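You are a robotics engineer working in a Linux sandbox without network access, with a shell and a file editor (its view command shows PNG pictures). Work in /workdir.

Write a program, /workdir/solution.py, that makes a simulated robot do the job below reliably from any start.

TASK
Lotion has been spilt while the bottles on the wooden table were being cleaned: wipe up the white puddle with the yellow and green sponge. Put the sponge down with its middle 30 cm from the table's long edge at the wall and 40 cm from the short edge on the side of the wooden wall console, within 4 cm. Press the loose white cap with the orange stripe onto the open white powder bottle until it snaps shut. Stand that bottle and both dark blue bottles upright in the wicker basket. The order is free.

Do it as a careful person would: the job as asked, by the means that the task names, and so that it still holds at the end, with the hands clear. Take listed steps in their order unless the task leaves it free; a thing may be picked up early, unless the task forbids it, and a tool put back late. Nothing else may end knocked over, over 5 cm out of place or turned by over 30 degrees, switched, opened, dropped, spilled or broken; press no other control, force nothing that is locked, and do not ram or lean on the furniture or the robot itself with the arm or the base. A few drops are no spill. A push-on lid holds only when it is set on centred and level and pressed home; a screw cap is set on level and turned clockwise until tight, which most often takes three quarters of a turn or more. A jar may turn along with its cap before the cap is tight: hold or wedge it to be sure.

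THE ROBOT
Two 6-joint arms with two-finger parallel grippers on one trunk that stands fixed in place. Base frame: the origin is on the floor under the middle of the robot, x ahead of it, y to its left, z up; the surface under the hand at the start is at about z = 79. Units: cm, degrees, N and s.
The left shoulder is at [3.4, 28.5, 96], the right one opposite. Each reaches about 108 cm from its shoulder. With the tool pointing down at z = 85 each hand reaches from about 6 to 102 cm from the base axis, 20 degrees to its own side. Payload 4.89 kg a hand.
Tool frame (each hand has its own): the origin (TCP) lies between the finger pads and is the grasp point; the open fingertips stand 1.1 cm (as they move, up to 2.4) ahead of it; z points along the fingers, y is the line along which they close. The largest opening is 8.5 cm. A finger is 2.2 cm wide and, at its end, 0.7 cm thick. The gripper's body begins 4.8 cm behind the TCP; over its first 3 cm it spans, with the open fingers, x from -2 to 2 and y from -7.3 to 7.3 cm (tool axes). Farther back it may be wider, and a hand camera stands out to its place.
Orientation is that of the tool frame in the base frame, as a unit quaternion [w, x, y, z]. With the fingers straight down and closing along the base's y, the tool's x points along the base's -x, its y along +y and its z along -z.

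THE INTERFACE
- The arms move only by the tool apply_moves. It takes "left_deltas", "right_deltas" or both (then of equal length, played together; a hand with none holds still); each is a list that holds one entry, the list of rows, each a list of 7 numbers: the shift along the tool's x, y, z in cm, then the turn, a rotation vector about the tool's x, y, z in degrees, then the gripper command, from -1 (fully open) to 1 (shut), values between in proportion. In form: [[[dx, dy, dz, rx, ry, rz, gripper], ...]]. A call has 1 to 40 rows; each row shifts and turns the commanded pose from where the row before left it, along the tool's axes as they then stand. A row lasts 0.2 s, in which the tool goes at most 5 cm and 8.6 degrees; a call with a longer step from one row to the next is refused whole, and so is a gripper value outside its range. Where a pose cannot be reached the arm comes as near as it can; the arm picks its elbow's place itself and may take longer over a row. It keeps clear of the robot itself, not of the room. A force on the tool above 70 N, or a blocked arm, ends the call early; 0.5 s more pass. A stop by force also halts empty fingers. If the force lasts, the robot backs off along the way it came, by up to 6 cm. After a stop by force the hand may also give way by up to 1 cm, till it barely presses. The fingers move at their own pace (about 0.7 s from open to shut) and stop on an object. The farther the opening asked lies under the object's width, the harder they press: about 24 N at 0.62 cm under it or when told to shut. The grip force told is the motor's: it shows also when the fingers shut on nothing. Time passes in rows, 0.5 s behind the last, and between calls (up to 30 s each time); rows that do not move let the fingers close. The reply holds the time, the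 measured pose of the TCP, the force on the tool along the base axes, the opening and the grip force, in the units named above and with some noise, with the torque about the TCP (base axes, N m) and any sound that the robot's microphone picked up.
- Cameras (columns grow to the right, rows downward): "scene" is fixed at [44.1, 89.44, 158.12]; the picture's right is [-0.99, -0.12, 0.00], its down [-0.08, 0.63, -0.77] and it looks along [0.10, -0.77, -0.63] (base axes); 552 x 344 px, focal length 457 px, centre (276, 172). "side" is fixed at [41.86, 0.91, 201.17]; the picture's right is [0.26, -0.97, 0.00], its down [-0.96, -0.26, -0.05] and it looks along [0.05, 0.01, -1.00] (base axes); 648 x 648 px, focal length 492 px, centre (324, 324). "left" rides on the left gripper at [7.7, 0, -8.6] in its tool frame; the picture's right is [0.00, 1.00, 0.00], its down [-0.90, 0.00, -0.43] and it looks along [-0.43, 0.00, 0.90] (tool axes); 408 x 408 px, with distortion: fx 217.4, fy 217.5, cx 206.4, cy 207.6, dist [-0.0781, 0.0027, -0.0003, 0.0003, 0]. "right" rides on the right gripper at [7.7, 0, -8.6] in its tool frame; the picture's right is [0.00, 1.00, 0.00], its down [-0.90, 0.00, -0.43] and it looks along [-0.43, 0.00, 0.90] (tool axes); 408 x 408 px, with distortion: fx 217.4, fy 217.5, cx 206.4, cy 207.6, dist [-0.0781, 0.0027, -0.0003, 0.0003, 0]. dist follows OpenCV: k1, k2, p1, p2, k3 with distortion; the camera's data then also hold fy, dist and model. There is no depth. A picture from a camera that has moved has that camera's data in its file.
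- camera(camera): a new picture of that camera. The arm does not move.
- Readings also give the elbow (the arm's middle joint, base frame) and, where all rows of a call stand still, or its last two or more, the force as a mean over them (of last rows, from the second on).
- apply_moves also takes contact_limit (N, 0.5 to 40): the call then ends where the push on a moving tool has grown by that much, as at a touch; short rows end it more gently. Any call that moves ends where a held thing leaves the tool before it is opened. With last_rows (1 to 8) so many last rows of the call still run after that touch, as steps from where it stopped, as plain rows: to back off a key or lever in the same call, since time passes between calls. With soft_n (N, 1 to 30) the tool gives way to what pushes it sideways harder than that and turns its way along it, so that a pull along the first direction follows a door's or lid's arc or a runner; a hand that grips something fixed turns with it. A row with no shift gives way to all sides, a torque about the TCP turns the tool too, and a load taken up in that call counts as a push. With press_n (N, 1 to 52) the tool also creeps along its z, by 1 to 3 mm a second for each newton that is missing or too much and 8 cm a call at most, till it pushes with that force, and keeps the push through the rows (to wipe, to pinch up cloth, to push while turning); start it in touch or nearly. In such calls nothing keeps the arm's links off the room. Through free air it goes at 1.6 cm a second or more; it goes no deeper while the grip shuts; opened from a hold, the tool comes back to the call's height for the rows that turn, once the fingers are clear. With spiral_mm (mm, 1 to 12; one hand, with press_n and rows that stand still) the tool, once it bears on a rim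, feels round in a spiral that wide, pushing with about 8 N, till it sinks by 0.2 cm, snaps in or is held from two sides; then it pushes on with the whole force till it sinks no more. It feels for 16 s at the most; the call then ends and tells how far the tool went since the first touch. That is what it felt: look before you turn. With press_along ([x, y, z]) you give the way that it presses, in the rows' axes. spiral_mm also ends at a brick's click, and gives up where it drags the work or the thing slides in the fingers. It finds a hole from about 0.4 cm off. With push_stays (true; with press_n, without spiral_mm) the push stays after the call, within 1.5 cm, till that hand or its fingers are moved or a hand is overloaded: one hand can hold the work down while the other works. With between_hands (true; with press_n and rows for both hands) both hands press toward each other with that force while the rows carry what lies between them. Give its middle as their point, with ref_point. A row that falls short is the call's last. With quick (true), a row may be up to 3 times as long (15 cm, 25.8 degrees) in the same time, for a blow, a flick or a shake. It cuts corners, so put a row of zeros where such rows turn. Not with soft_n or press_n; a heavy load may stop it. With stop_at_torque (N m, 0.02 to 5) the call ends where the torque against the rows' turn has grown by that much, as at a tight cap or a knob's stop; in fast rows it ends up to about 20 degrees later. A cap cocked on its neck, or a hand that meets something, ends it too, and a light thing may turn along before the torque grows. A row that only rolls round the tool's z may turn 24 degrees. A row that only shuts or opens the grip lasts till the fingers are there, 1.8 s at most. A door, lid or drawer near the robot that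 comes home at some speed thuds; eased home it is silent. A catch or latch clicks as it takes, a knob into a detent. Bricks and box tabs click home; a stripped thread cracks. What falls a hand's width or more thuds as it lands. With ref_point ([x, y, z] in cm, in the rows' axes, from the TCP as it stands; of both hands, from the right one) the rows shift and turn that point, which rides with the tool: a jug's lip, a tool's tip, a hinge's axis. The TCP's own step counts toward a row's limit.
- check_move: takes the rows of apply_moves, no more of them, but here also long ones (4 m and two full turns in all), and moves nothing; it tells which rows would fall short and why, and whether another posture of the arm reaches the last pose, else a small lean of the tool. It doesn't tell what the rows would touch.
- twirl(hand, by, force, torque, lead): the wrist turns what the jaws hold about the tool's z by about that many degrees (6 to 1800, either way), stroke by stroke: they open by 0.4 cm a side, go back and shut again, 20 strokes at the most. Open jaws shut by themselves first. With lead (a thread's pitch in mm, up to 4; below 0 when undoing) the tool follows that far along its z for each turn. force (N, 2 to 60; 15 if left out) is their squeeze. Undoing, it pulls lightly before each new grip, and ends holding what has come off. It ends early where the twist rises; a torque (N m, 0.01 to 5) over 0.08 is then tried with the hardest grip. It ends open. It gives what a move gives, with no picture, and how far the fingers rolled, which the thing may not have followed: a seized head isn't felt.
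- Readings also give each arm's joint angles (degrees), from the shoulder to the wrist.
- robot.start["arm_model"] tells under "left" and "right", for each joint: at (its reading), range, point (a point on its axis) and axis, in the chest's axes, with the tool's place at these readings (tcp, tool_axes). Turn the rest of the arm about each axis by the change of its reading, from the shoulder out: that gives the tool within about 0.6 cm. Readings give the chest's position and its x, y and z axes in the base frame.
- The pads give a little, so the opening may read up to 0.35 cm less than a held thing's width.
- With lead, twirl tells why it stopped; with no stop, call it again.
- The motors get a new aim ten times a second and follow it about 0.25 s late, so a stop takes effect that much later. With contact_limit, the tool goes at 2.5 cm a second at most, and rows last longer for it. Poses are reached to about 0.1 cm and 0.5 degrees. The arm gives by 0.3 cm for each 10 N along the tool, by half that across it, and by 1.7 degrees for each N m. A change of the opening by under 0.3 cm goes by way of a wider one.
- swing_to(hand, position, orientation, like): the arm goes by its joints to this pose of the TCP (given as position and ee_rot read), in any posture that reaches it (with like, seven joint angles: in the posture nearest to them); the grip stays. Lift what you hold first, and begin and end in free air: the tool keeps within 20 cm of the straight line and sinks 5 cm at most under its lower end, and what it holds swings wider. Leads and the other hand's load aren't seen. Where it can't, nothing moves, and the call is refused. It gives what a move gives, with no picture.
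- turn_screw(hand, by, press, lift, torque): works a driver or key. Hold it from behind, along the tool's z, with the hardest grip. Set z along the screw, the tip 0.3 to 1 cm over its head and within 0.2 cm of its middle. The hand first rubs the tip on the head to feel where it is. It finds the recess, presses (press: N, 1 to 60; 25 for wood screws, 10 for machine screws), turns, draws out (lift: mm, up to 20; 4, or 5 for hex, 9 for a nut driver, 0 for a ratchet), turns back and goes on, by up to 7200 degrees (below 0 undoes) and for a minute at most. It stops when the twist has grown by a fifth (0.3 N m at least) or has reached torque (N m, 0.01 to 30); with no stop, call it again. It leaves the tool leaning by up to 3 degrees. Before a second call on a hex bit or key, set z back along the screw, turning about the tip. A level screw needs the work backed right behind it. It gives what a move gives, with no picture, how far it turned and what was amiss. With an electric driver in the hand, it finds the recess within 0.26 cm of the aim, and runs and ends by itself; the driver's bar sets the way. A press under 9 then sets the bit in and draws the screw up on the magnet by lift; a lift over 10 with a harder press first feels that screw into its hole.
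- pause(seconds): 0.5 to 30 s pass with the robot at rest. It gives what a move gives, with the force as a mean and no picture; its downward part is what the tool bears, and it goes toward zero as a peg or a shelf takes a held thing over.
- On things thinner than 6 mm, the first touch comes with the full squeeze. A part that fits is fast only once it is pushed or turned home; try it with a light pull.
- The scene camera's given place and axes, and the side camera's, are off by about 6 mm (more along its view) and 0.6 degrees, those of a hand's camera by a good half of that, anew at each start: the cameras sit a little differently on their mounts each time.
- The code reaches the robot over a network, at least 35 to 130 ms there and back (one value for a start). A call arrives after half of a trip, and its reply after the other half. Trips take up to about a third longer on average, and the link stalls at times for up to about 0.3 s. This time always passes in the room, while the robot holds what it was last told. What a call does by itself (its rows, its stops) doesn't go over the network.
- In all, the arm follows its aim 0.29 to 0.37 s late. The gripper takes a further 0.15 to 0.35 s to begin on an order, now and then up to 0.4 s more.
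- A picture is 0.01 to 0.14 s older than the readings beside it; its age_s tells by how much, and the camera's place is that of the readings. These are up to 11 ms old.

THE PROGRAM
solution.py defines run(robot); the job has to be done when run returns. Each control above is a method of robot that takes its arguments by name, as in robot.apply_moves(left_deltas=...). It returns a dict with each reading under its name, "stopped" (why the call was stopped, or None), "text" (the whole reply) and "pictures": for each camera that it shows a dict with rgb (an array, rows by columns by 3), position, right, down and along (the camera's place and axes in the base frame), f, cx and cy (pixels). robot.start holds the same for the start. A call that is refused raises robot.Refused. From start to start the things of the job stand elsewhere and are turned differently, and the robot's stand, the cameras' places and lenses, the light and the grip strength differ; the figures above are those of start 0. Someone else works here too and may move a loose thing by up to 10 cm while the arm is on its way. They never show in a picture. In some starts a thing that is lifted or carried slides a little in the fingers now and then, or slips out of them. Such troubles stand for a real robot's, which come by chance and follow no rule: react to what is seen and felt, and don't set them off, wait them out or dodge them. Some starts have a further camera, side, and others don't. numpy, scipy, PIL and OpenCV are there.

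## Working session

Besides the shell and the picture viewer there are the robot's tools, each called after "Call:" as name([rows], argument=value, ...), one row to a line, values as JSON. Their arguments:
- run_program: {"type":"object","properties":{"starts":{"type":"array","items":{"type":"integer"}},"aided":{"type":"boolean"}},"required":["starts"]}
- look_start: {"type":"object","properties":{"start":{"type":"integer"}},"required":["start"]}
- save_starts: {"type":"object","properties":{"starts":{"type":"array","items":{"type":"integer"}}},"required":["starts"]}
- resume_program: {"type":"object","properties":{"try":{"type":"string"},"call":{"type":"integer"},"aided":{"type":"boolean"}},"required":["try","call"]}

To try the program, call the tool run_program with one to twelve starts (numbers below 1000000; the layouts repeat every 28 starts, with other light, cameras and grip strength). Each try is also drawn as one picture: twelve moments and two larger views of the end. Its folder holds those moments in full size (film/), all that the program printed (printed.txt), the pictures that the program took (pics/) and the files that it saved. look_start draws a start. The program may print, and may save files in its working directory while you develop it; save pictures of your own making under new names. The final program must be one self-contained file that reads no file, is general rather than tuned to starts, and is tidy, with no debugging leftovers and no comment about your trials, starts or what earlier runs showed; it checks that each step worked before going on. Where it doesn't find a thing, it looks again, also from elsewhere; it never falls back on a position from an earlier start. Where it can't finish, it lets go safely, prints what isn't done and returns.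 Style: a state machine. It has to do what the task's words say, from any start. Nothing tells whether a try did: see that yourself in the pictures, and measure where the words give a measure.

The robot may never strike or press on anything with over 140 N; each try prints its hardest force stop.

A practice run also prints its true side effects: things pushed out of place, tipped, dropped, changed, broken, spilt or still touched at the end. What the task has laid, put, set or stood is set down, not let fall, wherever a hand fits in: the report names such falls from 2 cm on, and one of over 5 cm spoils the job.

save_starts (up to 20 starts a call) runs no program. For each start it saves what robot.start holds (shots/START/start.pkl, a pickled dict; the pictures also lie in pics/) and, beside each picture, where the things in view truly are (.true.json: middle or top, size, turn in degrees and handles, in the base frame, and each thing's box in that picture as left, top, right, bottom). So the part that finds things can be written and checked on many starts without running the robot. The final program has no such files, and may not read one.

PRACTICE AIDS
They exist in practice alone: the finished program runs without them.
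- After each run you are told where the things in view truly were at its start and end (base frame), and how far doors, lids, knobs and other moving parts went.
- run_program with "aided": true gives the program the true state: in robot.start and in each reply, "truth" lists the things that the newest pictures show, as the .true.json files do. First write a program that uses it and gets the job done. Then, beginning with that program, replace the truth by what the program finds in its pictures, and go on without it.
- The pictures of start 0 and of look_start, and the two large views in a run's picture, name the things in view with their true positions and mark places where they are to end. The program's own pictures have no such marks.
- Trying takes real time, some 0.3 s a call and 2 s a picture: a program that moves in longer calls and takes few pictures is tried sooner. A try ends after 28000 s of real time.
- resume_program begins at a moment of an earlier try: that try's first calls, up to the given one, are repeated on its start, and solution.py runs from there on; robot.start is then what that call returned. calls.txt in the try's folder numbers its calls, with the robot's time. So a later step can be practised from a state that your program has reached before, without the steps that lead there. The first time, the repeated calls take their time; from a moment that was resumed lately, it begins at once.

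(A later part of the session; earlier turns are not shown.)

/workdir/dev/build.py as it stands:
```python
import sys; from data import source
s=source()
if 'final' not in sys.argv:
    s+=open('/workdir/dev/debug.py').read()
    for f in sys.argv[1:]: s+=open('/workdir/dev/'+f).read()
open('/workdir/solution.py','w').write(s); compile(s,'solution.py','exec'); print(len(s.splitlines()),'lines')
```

View /workdir/dev/m1.png

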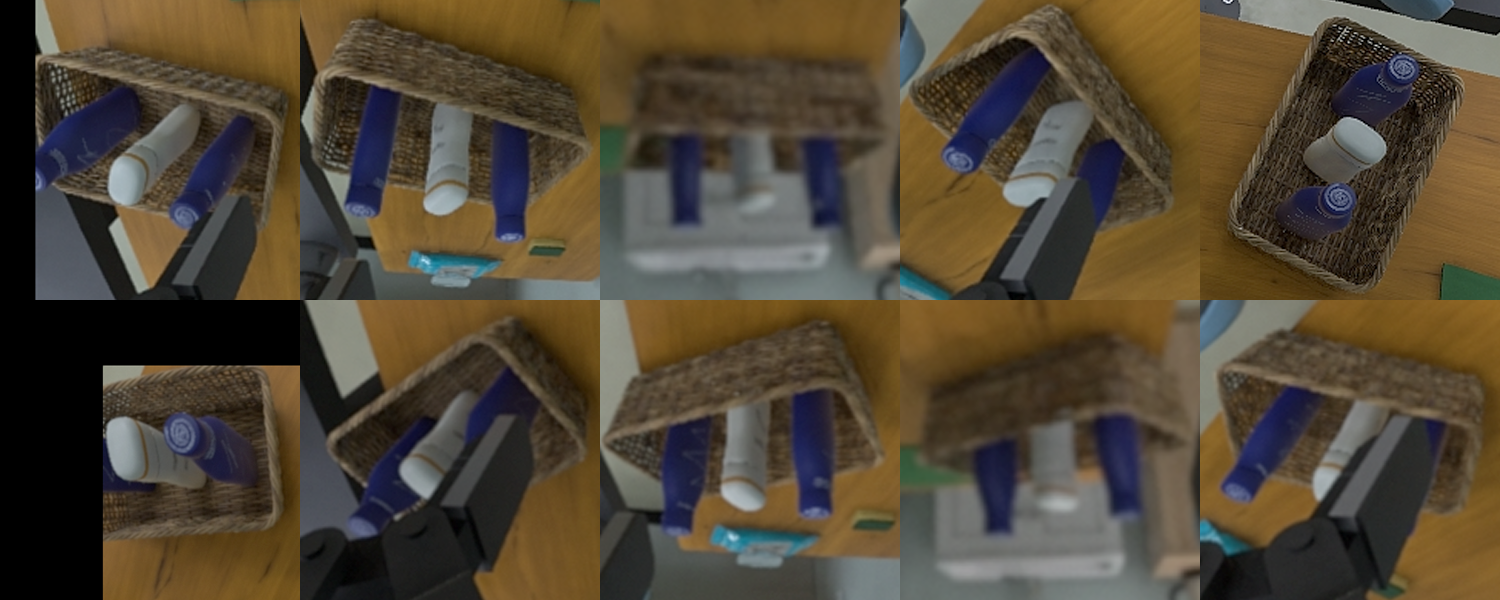

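Call:
run_program(starts=[620,625,634,639,640,641,642,643], aided=true)

```text
start 620: the program ran to its end; ended at 351 s after 181 calls; force stops 0; side effects: none; picture: runs/034_start620/film.png
truly, at the start (base frame, cm): sponge middle [41.5, -25.8, 80.6]; wooden table top [65.0, 10.0, 79.0], turned -90.0 degrees; powder bottle middle [99.9, -11.1, 86.3], turned 179.0 degrees; wicker basket middle [46.6, 10.5, 84.5], turned -168.0 degrees; lotion bottle middle [102.1, 6.4, 88.4], turned -90.0 degrees; lotion bottle middle [87.3, -22.2, 88.4], turned 47.0 degrees; wet wipe middle [50.1, -44.5, 82.6], its own corners [[44.1, -41.8, 81.6], [56.2, -43.2, 81.6], [56.6, -39.7, 82.7], [45.4, -40.7, 83.1]], 47% lying open; wipes lid middle [48.9, -52.1, 84.5], turned to 163.2 degrees (shut 0.0, open 172.0); wet wipe middle [49.6, -46.8, 81.5], its own corners [[43.5, -45.0, 81.6], [55.9, -46.5, 81.6], [56.4, -41.6, 81.4], [44.1, -40.0, 81.4]], 67% lying open; wet wipes pack middle [49.7, -45.8, 81.2], turned -7.0 degrees
truly, at the end (base frame, cm): sponge middle [74.5, -24.7, 80.6]; wooden table top [65.0, 10.0, 79.0], turned -90.0 degrees; powder bottle middle [46.6, 10.3, 87.1], turned -94.0 degrees; wicker basket middle [46.6, 10.5, 84.5], turned -168.0 degrees; lotion bottle middle [37.2, 8.3, 89.2], turned -74.0 degrees; lotion bottle middle [55.9, 12.6, 89.2], turned 101.0 degrees; wipes lid middle [48.9, -52.1, 84.5], turned to 163.2 degrees (shut 0.0, open 172.0)
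truly, parts that move: wipes lid turns from 0 (shut) to 172 (open) degrees: 163.2 at the start, 163.2 to 163.2 on the way, 163.2 at the end; flip lid turns from 0 (shut) to 150 (open) degrees: -0 at the start, -0 to -0 on the way, -0 at the end
The job is done.
calls 181 t 350.8 cpu 20

start 625: the program ran to its end; ended at 377 s after 188 calls; force stops 0; side effects: none; picture: runs/034_start625/film.png
truly, at the start (base frame, cm): sponge middle [30.3, -13.1, 80.6]; wooden table top [65.0, 15.0, 79.0], turned -90.0 degrees; powder bottle middle [100.5, -11.2, 86.3], turned -31.0 degrees; wicker basket middle [34.5, 16.1, 84.5], turned 85.0 degrees; lotion bottle middle [85.8, -11.6, 88.4], turned 58.0 degrees; lotion bottle middle [77.5, -31.8, 88.4], turned -57.0 degrees; bottle cap middle [77.5, -31.8, 97.5], turned -57.0 degrees; wipes lid middle [48.9, -47.1, 84.5], turned to 163.2 degrees (shut 0.0, open 172.0); wet wipe middle [50.1, -39.5, 82.6], its own corners [[44.1, -36.8, 81.6], [56.2, -38.3, 81.6], [56.6, -34.7, 82.7], [45.4, -35.7, 83.1]], 47% lying open; wet wipe middle [49.8, -39.8, 81.5], its own corners [[43.5, -40.0, 81.6], [55.8, -41.7, 81.7], [55.2, -46.5, 81.5], [42.9, -45.1, 81.5]], 66% lying open; wet wipe middle [49.6, -41.8, 81.5], its own corners [[43.5, -40.0, 81.6], [55.8, -41.5, 81.6], [56.4, -36.6, 81.4], [44.1, -35.0, 81.4]], 67% lying open; wet wipes pack middle [49.7, -40.8, 81.2], turned -7.0 degrees; bottle cap middle [72.0, 12.0, 81.0], turned -90.0 degrees; flip lid middle [88.5, 23.9, 96.9], turned to -0.0 degrees (shut 0.0, open 150.0); bottle cap middle [85.8, -11.6, 97.5], turned 58.0 degrees; lotion bottle middle [88.5, 23.9, 87.7], turned -90.0 degrees
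truly, at the end (base frame, cm): sponge middle [74.4, -19.7, 80.6]; wooden table top [65.0, 15.0, 79.0], turned -90.0 degrees; powder bottle middle [34.4, 15.8, 87.1], turned 176.0 degrees; wicker basket middle [34.5, 16.1, 84.5], turned 85.0 degrees; lotion bottle middle [33.8, 6.6, 89.2], turned -5.0 degrees; lotion bottle middle [35.0, 25.5, 89.2], turned 176.0 degrees
truly, parts that move: wipes lid turns from 0 (shut) to 172 (open) degrees: 163.2 at the start, 163.2 to 163.2 on the way, 163.2 at the end; flip lid turns from 0 (shut) to 150 (open) degrees: -0 at the start, -0 to -0 on the way, -0 at the end
The job is done.
calls 188 t 376.6 cpu 21

start 634: the program ran to its end; ended at 402 s after 223 calls; force stops 0; side effects: none; picture: runs/034_start634/film.png
truly, at the start (base frame, cm): sponge middle [51.3, -13.7, 80.6]; wooden table top [70.0, 15.0, 79.0], turned -90.0 degrees; powder bottle middle [90.4, 34.4, 86.3], turned -49.0 degrees; wicker basket middle [48.5, 22.9, 84.5], turned 60.0 degrees; lotion bottle middle [85.8, 8.8, 88.4], turned 124.0 degrees; lotion bottle middle [83.6, -4.0, 88.4], turned 13.0 degrees; bottle cap middle [85.8, 8.8, 97.5], turned 124.0 degrees; bottle cap middle [83.6, -4.0, 97.5], turned 13.0 degrees
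truly, at the end (base frame, cm): sponge middle [79.1, -19.9, 80.6]; wooden table top [70.0, 15.0, 79.0], turned -90.0 degrees; powder bottle middle [48.4, 22.9, 87.1], turned -31.0 degrees; wicker basket middle [48.5, 22.9, 84.5], turned 60.0 degrees; lotion bottle middle [43.5, 14.8, 89.2], turned 150.0 degrees; lotion bottle middle [53.3, 31.1, 89.2], turned -29.0 degrees
truly, parts that move: flip lid turns from 0 (shut) to 150 (open) degrees: -0 at the start, -0 to -0 on the way, -0 at the end; wipes lid turns from 0 (shut) to 172 (open) degrees: 163.2 at the start, 163.2 to 163.2 on the way, 163.2 at the end
The job is done.
calls 223 t 401.4 cpu 43

start 639: the program ran to its end; ended at 427 s after 181 calls; force stops 0; side effects: none; picture: runs/034_start639/film.png
truly, at the start (base frame, cm): sponge middle [36.2, -4.4, 80.6]; wooden table top [60.0, 10.0, 79.0], turned -90.0 degrees; powder bottle middle [71.9, 22.1, 86.3], turned 18.0 degrees; wicker basket middle [28.6, 48.3, 84.5], turned 90.0 degrees; lotion bottle middle [79.1, 11.0, 88.4], turned 70.0 degrees; lotion bottle middle [76.5, -2.2, 88.4], turned 65.0 degrees; flip lid middle [83.5, 31.2, 96.9], turned to -0.0 degrees (shut 0.0, open 150.0); bottle cap middle [79.1, 11.0, 97.5], turned 70.0 degrees; nail brush middle [70.0, 42.0, 80.7], turned -20.0 degrees; lotion bottle middle [83.5, 31.2, 87.7], turned -90.0 degrees; bottle cap middle [76.5, -2.2, 97.5], turned 65.0 degrees; bottle cap middle [67.0, 7.0, 81.0], turned -90.0 degrees
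truly, at the end (base frame, cm): sponge middle [70.0, -24.5, 80.6]; wooden table top [60.0, 10.0, 79.0], turned -90.0 degrees; powder bottle middle [28.6, 56.3, 87.1], turned 109.0 degrees; wicker basket middle [28.6, 48.3, 84.5], turned 90.0 degrees; lotion bottle middle [28.6, 46.6, 89.2], turned 121.0 degrees; lotion bottle middle [28.7, 38.7, 89.2], turned 178.0 degrees; wipes lid middle [43.9, -52.1, 84.5], turned to 163.2 degrees (shut 0.0, open 172.0); bottle cap middle [28.7, 38.7, 98.3], turned 178.0 degrees; bottle cap middle [28.6, 46.6, 98.3], turned 121.0 degrees
truly, parts that move: flip lid turns from 0 (shut) to 150 (open) degrees: -0 at the start, -0 to -0 on the way, -0 at the end; wipes lid turns from 0 (shut) to 172 (open) degrees: 163.2 at the start, 163.2 to 163.2 on the way, 163.2 at the end
The job is done.
calls 181 t 427.1 cpu 149

start 640: the program ran to its end; ended at 369 s after 187 calls; force stops 0; side effects: none; picture: runs/034_start640/film.png
truly, at the start (base frame, cm): sponge middle [43.8, -26.8, 80.6]; wooden table top [60.0, 10.0, 79.0], turned -90.0 degrees; powder bottle middle [78.7, -3.9, 86.3], turned 26.0 degrees; wicker basket middle [35.7, 9.7, 84.5], turned -57.0 degrees; lotion bottle middle [86.3, -28.7, 88.4], turned -31.0 degrees; lotion bottle middle [83.4, -17.3, 88.4], turned 155.0 degrees; flip lid middle [83.5, 17.5, 96.9], turned to -0.0 degrees (shut 0.0, open 150.0); bottle cap middle [67.0, 7.0, 81.0], turned -90.0 degrees; lotion bottle middle [83.5, 17.5, 87.7], turned -90.0 degrees; wet wipe middle [45.1, -44.5, 82.6], its own corners [[39.1, -41.8, 81.6], [51.2, -43.2, 81.6], [51.6, -39.7, 82.7], [40.4, -40.7, 83.1]], 47% lying open; wipes lid middle [43.9, -52.1, 84.5], turned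 to 163.2 degrees (shut 0.0, open 172.0); wet wipe middle [44.6, -46.8, 81.5], its own corners [[38.5, -45.0, 81.6], [50.9, -46.5, 81.6], [51.4, -41.6, 81.4], [39.1, -40.0, 81.4]], 67% lying open; wet wipes pack middle [44.7, -45.8, 81.2], turned -7.0 degrees; bottle cap middle [83.4, -17.3, 97.5], turned 155.0 degrees
truly, at the end (base frame, cm): sponge middle [69.2, -24.8, 80.6]; wooden table top [60.0, 10.0, 79.0], turned -90.0 degrees; powder bottle middle [35.8, 9.5, 87.1], turned 35.0 degrees; wicker basket middle [35.7, 9.7, 84.5], turned -57.0 degrees; lotion bottle middle [40.7, 1.2, 89.2], turned 32.0 degrees; lotion bottle middle [30.5, 17.6, 89.2], turned -148.0 degrees; wipes lid middle [43.9, -52.1, 84.5], turned to 163.2 degrees (shut 0.0, open 172.0)
truly, parts that move: flip lid turns from 0 (shut) to 150 (open) degrees: -0 at the start, -0 to -0 on the way, -0 at the end; wipes lid turns from 0 (shut) to 172 (open) degrees: 163.2 at the start, 163.2 to 163.2 on the way, 163.2 at the end
The job is done.
calls 187 t 368.3 cpu 21

start 641: the program ran to its end; ended at 347 s after 179 calls; force stops 0; side effects: none; picture: runs/034_start641/film.png
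truly, at the start (base frame, cm): sponge middle [32.4, -23.2, 80.6]; wooden table top [65.0, 15.0, 79.0], turned -90.0 degrees; powder bottle middle [100.6, 28.9, 86.3], turned -123.0 degrees; wicker basket middle [44.7, 28.6, 84.5], turned -141.0 degrees; lotion bottle middle [88.4, -0.4, 88.4], turned -126.0 degrees; lotion bottle middle [89.1, -19.2, 88.4], turned -149.0 degrees; wet wipe middle [50.1, -39.5, 82.6], its own corners [[44.1, -36.8, 81.6], [56.2, -38.3, 81.6], [56.6, -34.7, 82.7], [45.4, -35.7, 83.1]], 47% lying open; flip lid middle [81.9, 30.2, 96.9], turned to -0.0 degrees (shut 0.0, open 150.0); wet wipe middle [49.6, -41.8, 81.5], its own corners [[43.5, -40.0, 81.6], [55.8, -41.5, 81.6], [56.4, -36.6, 81.4], [44.1, -35.0, 81.4]], 67% lying open; wet wipes pack middle [49.7, -40.8, 81.2], turned -7.0 degrees; wipes lid middle [48.9, -47.1, 84.5], turned to 163.2 degrees (shut 0.0, open 172.0); bottle cap middle [89.1, -19.2, 97.5], turned -149.0 degrees; lotion bottle middle [81.9, 30.2, 87.7], turned -90.0 degrees; bottle cap middle [72.0, 12.0, 81.0], turned -90.0 degrees
truly, at the end (base frame, cm): sponge middle [74.4, -19.7, 80.6]; wooden table top [65.0, 15.0, 79.0], turned -90.0 degrees; powder bottle middle [44.6, 28.5, 87.1], turned 111.0 degrees; wicker basket middle [44.7, 28.6, 84.5], turned -141.0 degrees; lotion bottle middle [52.2, 34.5, 89.2], turned -51.0 degrees; lotion bottle middle [37.1, 22.4, 89.2], turned -52.0 degrees; bottle cap middle [52.2, 34.5, 98.3], turned -51.0 degrees
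truly, parts that move: flip lid turns from 0 (shut) to 150 (open) degrees: -0 at the start, -0 to -0 on the way, -0 at the end; wipes lid turns from 0 (shut) to 172 (open) degrees: 163.2 at the start, 163.2 to 163.2 on the way, 163.2 at the end; spray bottle trigger turns from 0 (shut) to 20 (open) degrees: -0 at the start, -0 to -0 on the way, -0 at the end
The job is done.
calls 179 t 347.2 cpu 23

start 642: the program ran to its end; ended at 366 s after 189 calls; force stops 0; side effects: none; picture: runs/034_start642/film.png
truly, at the start (base frame, cm): sponge middle [36.1, -4.8, 80.6]; wooden table top [70.0, 15.0, 79.0], turned -90.0 degrees; powder bottle middle [92.0, 20.7, 86.3], turned 121.0 degrees; wicker basket middle [49.5, 32.7, 84.5], turned 14.0 degrees; lotion bottle middle [81.1, 21.5, 88.4], turned 2.0 degrees; lotion bottle middle [101.4, 11.8, 88.4], turned -92.0 degrees; bottle cap middle [81.1, 21.5, 97.5], turned 2.0 degrees
truly, at the end (base frame, cm): sponge middle [79.2, -19.8, 80.6]; wooden table top [70.0, 15.0, 79.0], turned -90.0 degrees; powder bottle middle [49.4, 32.5, 87.1], turned 120.0 degrees; wicker basket middle [49.5, 32.7, 84.5], turned 14.0 degrees; lotion bottle middle [40.3, 30.2, 89.2], turned -76.0 degrees; lotion bottle middle [58.5, 34.9, 89.2], turned -79.0 degrees
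truly, parts that move: flip lid turns from 0 (shut) to 150 (open) degrees: -0 at the start, -0 to -0 on the way, -0 at the end; wipes lid turns from 0 (shut) to 172 (open) degrees: 163.2 at the start, 163.2 to 163.2 on the way, 163.2 at the end
The job is done.
calls 189 t 365.4 cpu 18

start 643: the program ran to its end; ended at 438 s after 214 calls; force stops 0; side effects: none; picture: runs/034_start643/film.png
truly, at the start (base frame, cm): sponge middle [29.6, -12.4, 80.6]; wooden table top [65.0, 5.0, 79.0], turned -90.0 degrees; powder bottle middle [85.5, -11.7, 86.3], turned -28.0 degrees; wicker basket middle [37.9, 16.2, 84.5], turned -176.0 degrees; lotion bottle middle [101.9, 9.6, 88.4], turned 170.0 degrees; lotion bottle middle [87.3, -37.1, 88.4], turned -135.0 degrees; wet wipe middle [50.1, -49.5, 82.6], its own corners [[44.1, -46.8, 81.6], [56.2, -48.2, 81.6], [56.6, -44.7, 82.7], [45.4, -45.7, 83.1]], 47% lying open; wet wipe middle [49.6, -51.8, 81.5], its own corners [[43.5, -50.0, 81.6], [55.9, -51.5, 81.6], [56.4, -46.6, 81.4], [44.1, -45.0, 81.4]], 67% lying open; wet wipes pack middle [49.7, -50.8, 81.2], turned -7.0 degrees; wipes lid middle [48.9, -57.1, 84.5], turned to 163.2 degrees (shut 0.0, open 172.0)
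truly, at the end (base frame, cm): sponge middle [74.2, -29.9, 80.6]; wooden table top [65.0, 5.0, 79.0], turned -90.0 degrees; powder bottle middle [38.2, 16.0, 87.1], turned 94.0 degrees; wicker basket middle [37.9, 16.2, 84.5], turned -176.0 degrees; lotion bottle middle [47.3, 17.5, 89.2], turned 92.0 degrees; lotion bottle middle [28.6, 15.6, 89.2], turned -90.0 degrees; wipes lid middle [48.9, -57.1, 84.5], turned to 163.2 degrees (shut 0.0, open 172.0)
truly, parts that move: wipes lid turns from 0 (shut) to 172 (open) degrees: 163.2 at the start, 163.2 to 163.2 on the way, 163.2 at the end; flip lid turns from 0 (shut) to 150 (open) degrees: -0 at the start, -0 to -0 on the way, -0 at the end
The job is done.
calls 214 t 437.6 cpu 23
```

```bash
cd /workdir/dev; python build.py final; md5sum ../solution.py; cd ../runs; for d in 034_*; do echo "$d side:$(grep -c 'pic side' $d/log.txt) snaps:$(grep -c -i snap $d/log.txt) takes:$(grep -c '^== take' $d/log.txt) downs:$(grep -c "contact_limit': 3.5" $d/log.txt) surveys:$(grep -c '^== survey' $d/log.txt) traces: $(grep traces $d/log.txt | awk '{print $2}' | tr '\n' ' ')"; done; grep -E "^==|plan|load|close|contact_limit': 3.5|powder|cap|blue" 034_start634/log.txt | cut -c1-150 | head -70
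```

```text
2016 lines
6d9a4233fb95364d59c3d2d184806de0  ../solution.py
034_start620 side:0 snaps:1 takes:5 downs:4 surveys:2 traces: 0 
034_start625 side:0 snaps:1 takes:5 downs:4 surveys:2 traces: 0 
034_start634 side:0 snaps:1 takes:8 downs:7 surveys:2 traces: 0 
034_start639 side:0 snaps:1 takes:5 downs:4 surveys:2 traces: 0 
034_start640 side:0 snaps:1 takes:5 downs:4 surveys:2 traces: 0 
034_start641 side:0 snaps:1 takes:5 downs:4 surveys:2 traces: 0 
034_start642 side:0 snaps:1 takes:6 downs:5 surveys:2 traces: 0 
034_start643 side:0 snaps:1 takes:7 downs:5 surveys:2 traces: 12 0 
== survey 
    blue bottle [85.8, 8.9, 88.8] yaw 124 lean 0.0 err [-0.0, 0.08, 0.0] yaw 0 truetilt 0
    other blue bottle [83.6, -3.9, 88.8] yaw 14 lean 0.0 err [0.01, 0.08, 0.0] yaw 1 truetilt 0
    powder bottle [90.4, 34.5, 86.4] yaw 132 lean 0.0 err [0.04, 0.14, 0.05] yaw 1 truetilt 0
    cap [77.0, 12.1, 81.0] yaw 89 lean 0.0 
   plan powder bottle put left 0.1 [-48.0, -0.0, 0.0] 4.1
== take powder bottle
    close [0.95, 123.0]
    powder bottle [90.4, 34.5, 86.4] yaw 132 lean 0.0 err [-0.01, 0.08, 0.05] yaw 1 truetilt 0
== put powder bottle
    load 1.0
    powder bottle [90.6, 34.3, 87.6] yaw 131 lean 0.8 err [-0.01, 0.04, -0.16] yaw 1 truetilt 1
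41 83.3 l 7 [90.48, 34.52, 92.78] F [0.2, 0.0, -1.2] gap 4.03 41.6 {'contact_limit': 3.5} stopped in row 5 (left hand): the force on the tool changed 
   plan powder bottle put left 0.1 [-48.0, -0.0, 0.0] 4.1
== take powder bottle
    close [0.95, 116.0]
    powder bottle [90.7, 34.5, 86.4] yaw 132 lean 0.0 err [-0.01, 0.04, 0.05] yaw 2 truetilt 0
== put powder bottle
    load 1.0
    powder bottle [90.8, 34.4, 89.1] yaw 130 lean 0.6 err [-0.02, -0.08, -0.23] yaw 0 truetilt 0
    load 1.0
    powder bottle [48.2, 23.2, 101.0] yaw 150 lean 0.2 err [0.01, 0.06, -0.1] yaw -0 truetilt 1
    load 0.98
    powder bottle [48.2, 23.2, 101.0] yaw 150 lean 0.1 err [0.02, 0.07, -0.08] yaw 0 truetilt 1
61 121.6 l 32 [48.32, 22.94, 92.02] F [0.6, 0.5, -1.9] gap 4.01 41.6 {'contact_limit': 3.5} stopped in row 30 (left hand): the force on the tool chang
    close [0.95, 126.0]
    powder bottle [48.3, 22.9, 87.2] yaw 149 lean 0.0 err [0.03, 0.1, 0.05] yaw 0 truetilt 0
   plan cap cap left 6.8 [-0.0, 15.0, 0.0] 7.0
== take cap
    close [0.9, 89.0]
    cap [77.0, 12.0, 81.0] yaw 90 lean 0.0 err [0.05, 0.03, 0.05] yaw 0 truetilt 0
== cap cap
== seat_cap cap
    load 0.98
    cap [51.2, 27.8, 101.5] yaw 149 lean 1.4 err [-0.02, -0.02, 0.04] yaw -0 truetilt 0
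    close [0.96, 109.0]
    powder bottle [48.3, 22.9, 87.2] yaw 149 lean 0.0 err [0.03, 0.06, 0.05] yaw 0 truetilt 0
   plan blue bottle put left 0.1 [-56.0, 15.0, 0.0] 4.1
== take blue bottle
    close [0.95, 150.0]
    blue bottle [85.8, 8.8, 88.8] yaw 123 lean 0.0 err [-0.02, 0.02, 0.0] yaw -1 truetilt 0
== put blue bottle
    load 0.96
    blue bottle [85.8, 8.8, 90.2] yaw 125 lean 1.0 err [0.04, -0.01, -0.1] yaw 0 truetilt 0
104 190.2 l 7 [85.76, 9.02, 98.08] F [0.3, -0.2, -2.7] gap 3.94 41.2 {'contact_limit': 3.5} stopped in row 5 (left hand): the force on the tool change
   plan blue bottle put left 0.1 [-57.0, 15.0, 0.0] 4.1
== take blue bottle
    close [0.95, 152.0]
    blue bottle [85.8, 8.9, 88.8] yaw 124 lean 0.0 err [-0.03, 0.04, 0.0] yaw -1 truetilt 0
== put blue bottle
    load 0.96
    blue bottle [85.9, 8.8, 89.8] yaw 125 lean 1.2 err [-0.01, -0.07, -0.06] yaw 0 truetilt 0
118 210.0 l 6 [85.84, 8.85, 98.39] F [0.4, 0.8, -2.8] gap 3.97 41.4 {'contact_limit': 3.5} stopped in row 5 (left hand): the force on the tool changed
   plan blue bottle put left 0.1 [-56.0, 15.0, 0.0] 4.1
== take blue bottle
    close [0.94, 149.0]
    blue bottle [85.8, 8.8, 88.8] yaw 124 lean 0.0 err [0.04, 0.04, 0.0] yaw -1 truetilt 0
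== put blue bottle
    load 0.89
    blue bottle [85.9, 8.8, 91.0] yaw 126 lean 0.5 err [0.01, 0.09, -0.68] yaw 1 truetilt 0
    load 0.93
    blue bottle [43.6, 14.6, 102.8] yaw 160 lean 1.6 err [-0.1, 0.07, -0.13] yaw -0 truetilt 1
136 243.1 l 32 [43.45, 14.81, 98.44] F [0.0, -0.8, -2.9] gap 3.92 34.6 {'contact_limit': 3.5} stopped in row 30 (left hand): the force on the tool cha
    close [0.93, 135.0]
    blue bottle [43.5, 14.8, 89.6] yaw 149 lean 0.0 err [-0.05, 0.04, 0.0] yaw -1 truetilt 0
   plan other blue bottle put left 0.5 [14.0, 15.0, 0.0] 4.1
== take other blue bottle
    close [0.97, 168.0]
    other blue bottle [83.6, -4.0, 88.8] yaw 13 lean 0.0 err [0.03, 0.04, 0.0] yaw -0 truetilt 0
== put other blue bottle
```

Call:
run_program(starts=[532,533,534,535,536,537,538,539,540,541,542,543], aided=false)

```text
start 532: the program ran to its end; ended at 350 s after 197 calls; force stops 0; side effects: none; picture: runs/035_start532/film.png
truly, at the start (base frame, cm): sponge middle [32.3, -21.9, 80.6]; wooden table top [65.0, 10.0, 79.0], turned -90.0 degrees; powder bottle middle [94.0, 15.3, 86.3], turned 23.0 degrees; wicker basket middle [47.6, 21.7, 84.5], turned 133.0 degrees; lotion bottle middle [96.3, 3.8, 88.4], turned 50.0 degrees; lotion bottle middle [85.4, -13.5, 88.4], turned -64.0 degrees; flip lid middle [79.2, 25.2, 96.9], turned to -0.0 degrees (shut 0.0, open 150.0); bottle cap middle [85.4, -13.5, 97.5], turned -64.0 degrees; lotion bottle middle [79.2, 25.2, 87.7], turned -90.0 degrees; wet wipe middle [50.1, -44.5, 82.6], its own corners [[44.1, -41.8, 81.6], [56.2, -43.3, 81.6], [56.6, -39.7, 82.7], [45.4, -40.7, 83.1]], 47% lying open; nail brush middle [75.0, 42.0, 80.7], turned -20.0 degrees; wet wipes pack middle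 [49.7, -45.8, 81.2], turned -7.0 degrees; wipes lid middle [48.9, -52.1, 84.5], turned to 163.2 degrees (shut 0.0, open 172.0)
truly, at the end (base frame, cm): sponge middle [74.3, -24.9, 80.6]; wooden table top [65.0, 10.0, 79.0], turned -90.0 degrees; powder bottle middle [47.8, 21.7, 87.1], turned 30.0 degrees; wicker basket middle [47.6, 21.7, 84.5], turned 133.0 degrees; lotion bottle middle [53.8, 14.7, 89.2], turned 45.0 degrees; lotion bottle middle [40.9, 28.3, 89.2], turned 43.0 degrees; wipes lid middle [48.9, -52.1, 84.5], turned to 163.2 degrees (shut 0.0, open 172.0)
truly, parts that move: flip lid turns from 0 (shut) to 150 (open) degrees: -0 at the start, -0 to -0 on the way, -0 at the end; wipes lid turns from 0 (shut) to 172 (open) degrees: 163.2 at the start, 163.2 to 163.2 on the way, 163.2 at the end; spray bottle trigger turns from 0 (shut) to 20 (open) degrees: -0 at the start, -0 to -0 on the way, -0 at the end
The job is done.

start 533: the program ran to its end; ended at 357 s after 205 calls; force stops 0; side effects: none; picture: runs/035_start533/film.png
truly, at the start (base frame, cm): sponge middle [39.8, -26.3, 80.6]; wooden table top [70.0, 10.0, 79.0], turned -90.0 degrees; powder bottle middle [94.6, 33.6, 86.3], turned 20.0 degrees; wicker basket middle [46.2, 12.0, 84.5], turned -8.0 degrees; lotion bottle middle [99.0, -3.5, 88.4], turned 123.0 degrees; lotion bottle middle [92.3, -29.0, 88.4], turned -123.0 degrees; wet wipe middle [55.1, -44.5, 82.6], its own corners [[49.1, -41.8, 81.6], [61.2, -43.2, 81.6], [61.6, -39.7, 82.7], [50.4, -40.7, 83.1]], 47% lying open
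truly, at the end (base frame, cm): sponge middle [79.4, -24.9, 80.6]; wooden table top [70.0, 10.0, 79.0], turned -90.0 degrees; powder bottle middle [46.1, 12.0, 87.1], turned -82.0 degrees; wicker basket middle [46.2, 12.0, 84.5], turned -8.0 degrees; lotion bottle middle [36.6, 13.2, 89.2], turned 81.0 degrees; lotion bottle middle [55.4, 10.6, 89.2], turned -97.0 degrees; wipes lid middle [53.9, -52.1, 84.5], turned to 163.2 degrees (shut 0.0, open 172.0)
truly, parts that move: flip lid turns from 0 (shut) to 150 (open) degrees: -0 at the start, -0 to -0 on the way, -0 at the end; wipes lid turns from 0 (shut) to 172 (open) degrees: 163.2 at the start, 163.2 to 163.2 on the way, 163.2 at the end
The job is done.

start 534: the program ran to its end; ended at 399 s after 213 calls; force stops 0; side effects: none; picture: runs/035_start534/film.png
truly, at the start (base frame, cm): sponge middle [30.6, -13.7, 80.6]; wooden table top [60.0, 10.0, 79.0], turned -90.0 degrees; powder bottle middle [74.7, -3.3, 86.3], turned 113.0 degrees; wicker basket middle [40.0, 12.3, 84.5], turned -25.0 degrees; lotion bottle middle [81.2, 9.1, 88.4], turned -66.0 degrees; lotion bottle middle [87.7, -26.7, 88.4], turned 131.0 degrees; bottle cap middle [81.2, 9.1, 97.5], turned -66.0 degrees; wet wipe middle [45.1, -44.5, 82.6], its own corners [[39.1, -41.8, 81.6], [51.2, -43.3, 81.6], [51.6, -39.7, 82.7], [40.4, -40.7, 83.1]], 47% lying open; wet wipe middle [44.8, -44.8, 81.5], its own corners [[38.5, -45.0, 81.6], [50.8, -46.7, 81.7], [50.2, -51.5, 81.5], [37.9, -50.1, 81.5]], 66% lying open; wet wipe middle [44.6, -46.8, 81.5], its own corners [[38.5, -45.0, 81.6], [50.8, -46.5, 81.6], [51.4, -41.6, 81.4], [39.1, -40.0, 81.4]], 67% lying open; wet wipes pack middle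 [44.7, -45.8, 81.2], turned -7.0 degrees; wipes lid middle [43.9, -52.1, 84.5], turned to 163.2 degrees (shut 0.0, open 172.0); bottle cap middle [67.0, 7.0, 81.0], turned -90.0 degrees; bottle cap middle [87.7, -26.7, 97.5], turned 131.0 degrees; flip lid middle [88.5, 25.2, 96.9], turned to -0.0 degrees (shut 0.0, open 150.0); lotion bottle middle [88.5, 25.2, 87.7], turned -90.0 degrees
truly, at the end (base frame, cm): sponge middle [69.7, -24.6, 80.6]; wooden table top [60.0, 10.0, 79.0], turned -90.0 degrees; powder bottle middle [40.0, 12.4, 87.1], turned -131.0 degrees; wicker basket middle [40.0, 12.3, 84.5], turned -25.0 degrees; lotion bottle middle [31.5, 16.4, 89.2], turned 65.0 degrees; lotion bottle middle [48.6, 8.3, 89.2], turned -117.0 degrees; wipes lid middle [43.9, -52.1, 84.5], turned to 163.2 degrees (shut 0.0, open 172.0)
truly, parts that move: wipes lid turns from 0 (shut) to 172 (open) degrees: 163.2 at the start, 163.2 to 163.2 on the way, 163.2 at the end; flip lid turns from 0 (shut) to 150 (open) degrees: -0 at the start, -0 to -0 on the way, -0 at the end
The job is done.

start 535: the program ran to its end; ended at 358 s after 206 calls; force stops 0; side effects: none; picture: runs/035_start535/film.png
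truly, at the start (base frame, cm): sponge middle [36.7, 7.1, 80.6]; wooden table top [60.0, 15.0, 79.0], turned -90.0 degrees; powder bottle middle [92.8, 21.3, 86.3], turned 26.0 degrees; wicker basket middle [34.9, 33.8, 84.5], turned 101.0 degrees; lotion bottle middle [96.1, 34.4, 88.4], turned -76.0 degrees; lotion bottle middle [95.0, -14.7, 88.4], turned -161.0 degrees; flip lid middle [83.5, 38.8, 96.9], turned to -0.0 degrees (shut 0.0, open 150.0); nail brush middle [70.0, 47.0, 80.7], turned -20.0 degrees
truly, at the end (base frame, cm): sponge middle [69.9, -19.8, 80.6]; wooden table top [60.0, 15.0, 79.0], turned -90.0 degrees; powder bottle middle [34.8, 33.9, 87.1], turned 131.0 degrees; wicker basket middle [34.9, 33.8, 84.5], turned 101.0 degrees; lotion bottle middle [36.4, 24.5, 89.2], turned -170.0 degrees; lotion bottle middle [33.1, 43.1, 89.2], turned -21.0 degrees; bottle cap middle [33.1, 43.1, 98.3], turned -21.0 degrees; wipes lid middle [43.9, -47.1, 84.5], turned to 163.2 degrees (shut 0.0, open 172.0)
truly, parts that move: flip lid turns from 0 (shut) to 150 (open) degrees: -0 at the start, -0 to -0 on the way, -0 at the end; wipes lid turns from 0 (shut) to 172 (open) degrees: 163.2 at the start, 163.2 to 163.2 on the way, 163.2 at the end
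The job is done.

start 536: the program ran to its end; ended at 372 s after 216 calls; force stops 0; side effects: none; picture: runs/035_start536/film.png
truly, at the start (base frame, cm): sponge middle [41.5, -25.8, 80.6]; wooden table top [65.0, 10.0, 79.0], turned -90.0 degrees; powder bottle middle [99.9, -11.1, 86.3], turned 179.0 degrees; wicker basket middle [46.6, 10.5, 84.5], turned -168.0 degrees; lotion bottle middle [102.1, 6.4, 88.4], turned -90.0 degrees; lotion bottle middle [87.3, -22.2, 88.4], turned 47.0 degrees; wet wipe middle [50.1, -44.5, 82.6], its own corners [[44.1, -41.8, 81.6], [56.2, -43.3, 81.6], [56.6, -39.7, 82.7], [45.4, -40.7, 83.1]], 47% lying open; wet wipe middle [49.8, -44.8, 81.5], its own corners [[43.5, -45.0, 81.6], [55.8, -46.7, 81.7], [55.2, -51.5, 81.5], [42.9, -50.1, 81.5]], 66% lying open; wipes lid middle [48.9, -52.1, 84.5], turned to 163.2 degrees (shut 0.0, open 172.0); wet wipe middle [49.6, -46.8, 81.5], its own corners [[43.5, -45.0, 81.6], [55.8, -46.5, 81.6], [56.4, -41.6, 81.4], [44.1, -40.0, 81.4]], 67% lying open; wet wipes pack middle [49.7, -45.8, 81.2], turned -7.0 degrees; bottle cap middle [87.3, -22.2, 97.5], turned 47.0 degrees
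truly, at the end (base frame, cm): sponge middle [74.4, -24.6, 80.6]; wooden table top [65.0, 10.0, 79.0], turned -90.0 degrees; powder bottle middle [46.7, 10.3, 87.1], turned -93.0 degrees; wicker basket middle [46.6, 10.5, 84.5], turned -168.0 degrees; lotion bottle middle [55.8, 12.7, 89.2], turned -109.0 degrees; lotion bottle middle [37.1, 8.5, 89.2], turned 104.0 degrees; wipes lid middle [48.9, -52.1, 84.5], turned to 163.2 degrees (shut 0.0, open 172.0)
truly, parts that move: wipes lid turns from 0 (shut) to 172 (open) degrees: 163.2 at the start, 163.2 to 163.2 on the way, 163.2 at the end; flip lid turns from 0 (shut) to 150 (open) degrees: -0 at the start, -0 to -0 on the way, -0 at the end
The job is done.

start 537: the program ran to its end; ended at 366 s after 206 calls; force stops 0; side effects: none; picture: runs/035_start537/film.png
truly, at the start (base frame, cm): sponge middle [40.3, -17.6, 80.6]; wooden table top [65.0, 15.0, 79.0], turned -90.0 degrees; powder bottle middle [96.4, 6.5, 86.3], turned 100.0 degrees; wicker basket middle [45.8, 17.3, 84.5], turned -117.0 degrees; lotion bottle middle [75.2, 1.2, 88.4], turned 6.0 degrees; lotion bottle middle [94.5, -33.6, 88.4], turned 159.0 degrees; bottle cap middle [75.2, 1.2, 97.5], turned 6.0 degrees; flip lid middle [88.5, 18.6, 96.9], turned to -0.0 degrees (shut 0.0, open 150.0); bottle cap middle [72.0, 12.0, 81.0], turned -90.0 degrees
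truly, at the end (base frame, cm): sponge middle [74.2, -19.8, 80.6]; wooden table top [65.0, 15.0, 79.0], turned -90.0 degrees; powder bottle middle [45.7, 17.3, 87.1], turned 137.0 degrees; wicker basket middle [45.8, 17.3, 84.5], turned -117.0 degrees; lotion bottle middle [49.8, 25.5, 89.2], turned -28.0 degrees; lotion bottle middle [41.5, 8.8, 89.2], turned 151.0 degrees
truly, parts that move: flip lid turns from 0 (shut) to 150 (open) degrees: -0 at the start, -0 to -0 on the way, -0 at the end; wipes lid turns from 0 (shut) to 172 (open) degrees: 163.2 at the start, 163.2 to 163.2 on the way, 163.2 at the end
The job is done.

start 538: the program ran to its end; ended at 376 s after 209 calls; force stops 0; side effects: none; picture: runs/035_start538/film.png
truly, at the start (base frame, cm): sponge middle [39.4, -13.9, 80.6]; wooden table top [65.0, 10.0, 79.0], turned -90.0 degrees; powder bottle middle [93.0, -7.2, 86.3], turned -9.0 degrees; wicker basket middle [47.4, 31.2, 84.5], turned 12.0 degrees; lotion bottle middle [79.6, -8.7, 88.4], turned -126.0 degrees; lotion bottle middle [87.3, 1.4, 88.4], turned 123.0 degrees; bottle cap middle [79.6, -8.7, 97.5], turned -126.0 degrees; wet wipe middle [50.1, -44.5, 82.6], its own corners [[44.1, -41.8, 81.6], [56.2, -43.3, 81.6], [56.6, -39.7, 82.7], [45.4, -40.7, 83.1]], 47% lying open; wet wipes pack middle [49.7, -45.8, 81.2], turned -7.0 degrees; wet wipe middle [49.6, -46.8, 81.5], its own corners [[43.5, -45.0, 81.6], [55.8, -46.5, 81.6], [56.4, -41.6, 81.4], [44.1, -40.0, 81.4]], 67% lying open; wipes lid middle [48.9, -52.1, 84.5], turned to 163.2 degrees (shut 0.0, open 172.0); nail brush middle [75.0, 42.0, 80.7], turned -20.0 degrees
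truly, at the end (base frame, cm): sponge middle [74.8, -24.7, 80.6]; wooden table top [65.0, 10.0, 79.0], turned -90.0 degrees; powder bottle middle [47.3, 31.4, 87.1], turned -63.0 degrees; wicker basket middle [47.4, 31.2, 84.5], turned 12.0 degrees; lotion bottle middle [38.2, 29.3, 89.2], turned -79.0 degrees; lotion bottle middle [56.5, 33.4, 89.2], turned 105.0 degrees; wipes lid middle [48.9, -52.1, 84.5], turned to 163.2 degrees (shut 0.0, open 172.0)
truly, parts that move: wipes lid turns from 0 (shut) to 172 (open) degrees: 163.2 at the start, 163.2 to 163.2 on the way, 163.2 at the end; flip lid turns from 0 (shut) to 150 (open) degrees: -0 at the start, -0 to -0 on the way, -0 at the end
The job is done.

start 539: the program ran to its end; ended at 352 s after 197 calls; force stops 0; side effects: none; picture: runs/035_start539/film.png
truly, at the start (base frame, cm): sponge middle [43.3, -18.0, 80.6]; wooden table top [60.0, 10.0, 79.0], turned -90.0 degrees; powder bottle middle [80.4, 13.9, 86.3], turned 56.0 degrees; wicker basket middle [39.9, 17.0, 84.5], turned 135.0 degrees; lotion bottle middle [91.3, 6.6, 88.4], turned 164.0 degrees; lotion bottle middle [96.6, -29.4, 88.4], turned -60.0 degrees; wet wipe middle [45.1, -44.5, 82.6], its own corners [[39.1, -41.8, 81.6], [51.2, -43.3, 81.6], [51.6, -39.7, 82.7], [40.4, -40.7, 83.1]], 47% lying open; wet wipe middle [44.8, -44.8, 81.5], its own corners [[38.5, -45.0, 81.6], [50.8, -46.7, 81.7], [50.2, -51.5, 81.5], [37.9, -50.1, 81.5]], 66% lying open
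truly, at the end (base frame, cm): sponge middle [69.4, -24.7, 80.6]; wooden table top [60.0, 10.0, 79.0], turned -90.0 degrees; powder bottle middle [39.7, 16.8, 87.1], turned 31.0 degrees; wicker basket middle [39.9, 17.0, 84.5], turned 135.0 degrees; lotion bottle middle [33.3, 23.6, 89.2], turned -136.0 degrees; lotion bottle middle [46.4, 10.0, 89.2], turned 46.0 degrees; wipes lid middle [43.9, -52.1, 84.5], turned to 163.2 degrees (shut 0.0, open 172.0)
truly, parts that move: flip lid turns from 0 (shut) to 150 (open) degrees: -0 at the start, -0 to -0 on the way, -0 at the end; wipes lid turns from 0 (shut) to 172 (open) degrees: 163.2 at the start, 163.2 to 163.2 on the way, 163.2 at the end
The job is done.

start 540: the program ran to its end; ended at 338 s after 197 calls; force stops 0; side effects: none; picture: runs/035_start540/film.png
truly, at the start (base frame, cm): sponge middle [39.9, -15.8, 80.6]; wooden table top [60.0, 15.0, 79.0], turned -90.0 degrees; powder bottle middle [78.5, 26.8, 86.3], turned -101.0 degrees; wicker basket middle [41.1, 32.0, 84.5], turned -156.0 degrees; lotion bottle middle [78.1, -3.1, 88.4], turned -7.0 degrees; lotion bottle middle [89.1, -23.5, 88.4], turned -32.0 degrees; bottle cap middle [78.1, -3.1, 97.5], turned -7.0 degrees; bottle cap middle [89.1, -23.5, 97.5], turned -32.0 degrees; wet wipe middle [45.1, -39.5, 82.6], its own corners [[39.1, -36.8, 81.6], [51.2, -38.2, 81.6], [51.6, -34.7, 82.7], [40.4, -35.7, 83.1]], 47% lying open; bottle cap middle [67.0, 12.0, 81.0], turned -90.0 degrees; wet wipes pack middle [44.7, -40.8, 81.2], turned -7.0 degrees
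truly, at the end (base frame, cm): sponge middle [70.0, -19.9, 80.6]; wooden table top [60.0, 15.0, 79.0], turned -90.0 degrees; powder bottle middle [40.8, 32.0, 87.1], turned 124.0 degrees; wicker basket middle [41.1, 32.0, 84.5], turned -156.0 degrees; lotion bottle middle [49.6, 35.7, 89.2], turned -66.0 degrees; lotion bottle middle [32.1, 28.5, 89.2], turned 116.0 degrees; bottle cap middle [49.6, 35.7, 98.3], turned -66.0 degrees; bottle cap middle [40.8, 32.0, 94.8], turned -55.0 degrees; wipes lid middle [43.9, -47.1, 84.5], turned to 163.2 degrees (shut 0.0, open 172.0)
truly, parts that move: flip lid turns from 0 (shut) to 150 (open) degrees: -0 at the start, -0 to -0 on the way, -0 at the end; wipes lid turns from 0 (shut) to 172 (open) degrees: 163.2 at the start, 163.2 to 163.2 on the way, 163.2 at the end
The job is done.

start 541: the program ran to its end; ended at 381 s after 210 calls; force stops 0; side effects: none; picture: runs/035_start541/film.png
truly, at the start (base frame, cm): sponge middle [30.3, -13.1, 80.6]; wooden table top [65.0, 15.0, 79.0], turned -90.0 degrees; powder bottle middle [100.5, -11.2, 86.3], turned -31.0 degrees; wicker basket middle [34.5, 16.1, 84.5], turned 85.0 degrees; lotion bottle middle [85.8, -11.6, 88.4], turned 58.0 degrees; lotion bottle middle [77.5, -31.8, 88.4], turned -57.0 degrees; bottle cap middle [77.5, -31.8, 97.5], turned -57.0 degrees; wet wipe middle [50.1, -39.5, 82.6], its own corners [[44.1, -36.8, 81.6], [56.2, -38.3, 81.6], [56.6, -34.7, 82.7], [45.4, -35.7, 83.1]], 47% lying open; wipes lid middle [48.9, -47.1, 84.5], turned to 163.2 degrees (shut 0.0, open 172.0); wet wipe middle [49.6, -41.8, 81.5], its own corners [[43.5, -40.0, 81.6], [55.8, -41.5, 81.6], [56.4, -36.6, 81.4], [44.1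, -35.0, 81.4]], 67% lying open; wet wipes pack middle [49.7, -40.8, 81.2], turned -7.0 degrees; bottle cap middle [85.8, -11.6, 97.5], turned 58.0 degrees
truly, at the end (base frame, cm): sponge middle [74.3, -19.9, 80.6]; wooden table top [65.0, 15.0, 79.0], turned -90.0 degrees; powder bottle middle [34.3, 16.0, 87.1], turned 174.0 degrees; wicker basket middle [34.5, 16.1, 84.5], turned 85.0 degrees; lotion bottle middle [33.6, 6.9, 89.2], turned -4.0 degrees; lotion bottle middle [35.1, 25.6, 89.2], turned 175.0 degrees
truly, parts that move: wipes lid turns from 0 (shut) to 172 (open) degrees: 163.2 at the start, 163.2 to 163.2 on the way, 163.2 at the end; flip lid turns from 0 (shut) to 150 (open) degrees: -0 at the start, -0 to -0 on the way, -0 at the end
The job is done.

start 542: the program ran to its end; ended at 346 s after 197 calls; force stops 0; side effects: none; picture: runs/035_start542/film.png
truly, at the start (base frame, cm): sponge middle [32.6, -23.7, 80.6]; wooden table top [65.0, 10.0, 79.0], turned -90.0 degrees; powder bottle middle [63.2, 11.1, 86.3], turned -141.0 degrees; wicker basket middle [37.6, 11.9, 84.5], turned -85.0 degrees; lotion bottle middle [92.0, 9.9, 88.4], turned 73.0 degrees; lotion bottle middle [75.3, -14.8, 88.4], turned 73.0 degrees; flip lid middle [79.8, 25.2, 96.9], turned to -0.0 degrees (shut 0.0, open 150.0); bottle cap middle [75.3, -14.8, 97.5], turned 73.0 degrees; lotion bottle middle [79.8, 25.2, 87.7], turned -90.0 degrees
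truly, at the end (base frame, cm): sponge middle [74.6, -24.7, 80.6]; wooden table top [65.0, 10.0, 79.0], turned -90.0 degrees; powder bottle middle [37.4, 12.0, 87.1], turned -174.0 degrees; wicker basket middle [37.6, 11.9, 84.5], turned -85.0 degrees; lotion bottle middle [38.2, 2.7, 89.2], turned 5.0 degrees; lotion bottle middle [36.8, 21.5, 89.2], turned 4.0 degrees; wipes lid middle [48.9, -52.1, 84.5], turned to 163.2 degrees (shut 0.0, open 172.0)
truly, parts that move: flip lid turns from 0 (shut) to 150 (open) degrees: -0 at the start, -0 to -0 on the way, -0 at the end; wipes lid turns from 0 (shut) to 172 (open) degrees: 163.2 at the start, 163.2 to 163.2 on the way, 163.2 at the end
The job is done.

start 543: the program ran to its end; ended at 363 s after 201 calls; force stops 0; side effects: none; picture: runs/035_start543/film.png
truly, at the start (base frame, cm): sponge middle [29.9, -18.5, 80.6]; wooden table top [65.0, 10.0, 79.0], turned -90.0 degrees; powder bottle middle [88.6, 0.2, 86.3], turned 167.0 degrees; wicker basket middle [45.3, 15.3, 84.5], turned 106.0 degrees; lotion bottle middle [84.0, 22.2, 88.4], turned -47.0 degrees; lotion bottle middle [89.9, -10.6, 88.4], turned 46.0 degrees; bottle cap middle [84.0, 22.2, 97.5], turned -47.0 degrees; nail brush middle [75.0, 42.0, 80.7], turned -20.0 degrees; flip lid middle [94.2, 25.2, 96.9], turned to -0.0 degrees (shut 0.0, open 150.0); wet wipe middle [50.1, -44.5, 82.6], its own corners [[44.1, -41.8, 81.6], [56.2, -43.3, 81.6], [56.6, -39.7, 82.7], [45.4, -40.7, 83.1]], 47% lying open; bottle cap middle [72.0, 7.0, 81.0], turned -90.0 degrees; bottle cap middle [89.9, -10.6, 97.5], turned 46.0 degrees; wet wipes pack middle [49.7, -45.8, 81.2], turned -7.0 degrees; wet wipe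 middle [49.6, -46.8, 81.5], its own corners [[43.5, -45.0, 81.6], [55.8, -46.5, 81.6], [56.4, -41.6, 81.4], [44.1, -40.0, 81.4]], 67% lying open; lotion bottle middle [94.2, 25.2, 87.7], turned -90.0 degrees
truly, at the end (base frame, cm): sponge middle [74.2, -24.6, 80.6]; wooden table top [65.0, 10.0, 79.0], turned -90.0 degrees; powder bottle middle [45.2, 15.2, 87.1], turned -165.0 degrees; wicker basket middle [45.3, 15.3, 84.5], turned 106.0 degrees; lotion bottle middle [42.4, 24.5, 89.2], turned 17.0 degrees; lotion bottle middle [47.7, 6.2, 89.2], turned 15.0 degrees
truly, parts that move: flip lid turns from 0 (shut) to 150 (open) degrees: -0 at the start, -0 to -0 on the way, -0 at the end; spray bottle trigger turns from 0 (shut) to 20 (open) degrees: -0 at the start, -0 to -0 on the way, -0 at the end; wipes lid turns from 0 (shut) to 172 (open) degrees: 163.2 at the start, 163.2 to 163.2 on the way, 163.2 at the end
The job is done.
```

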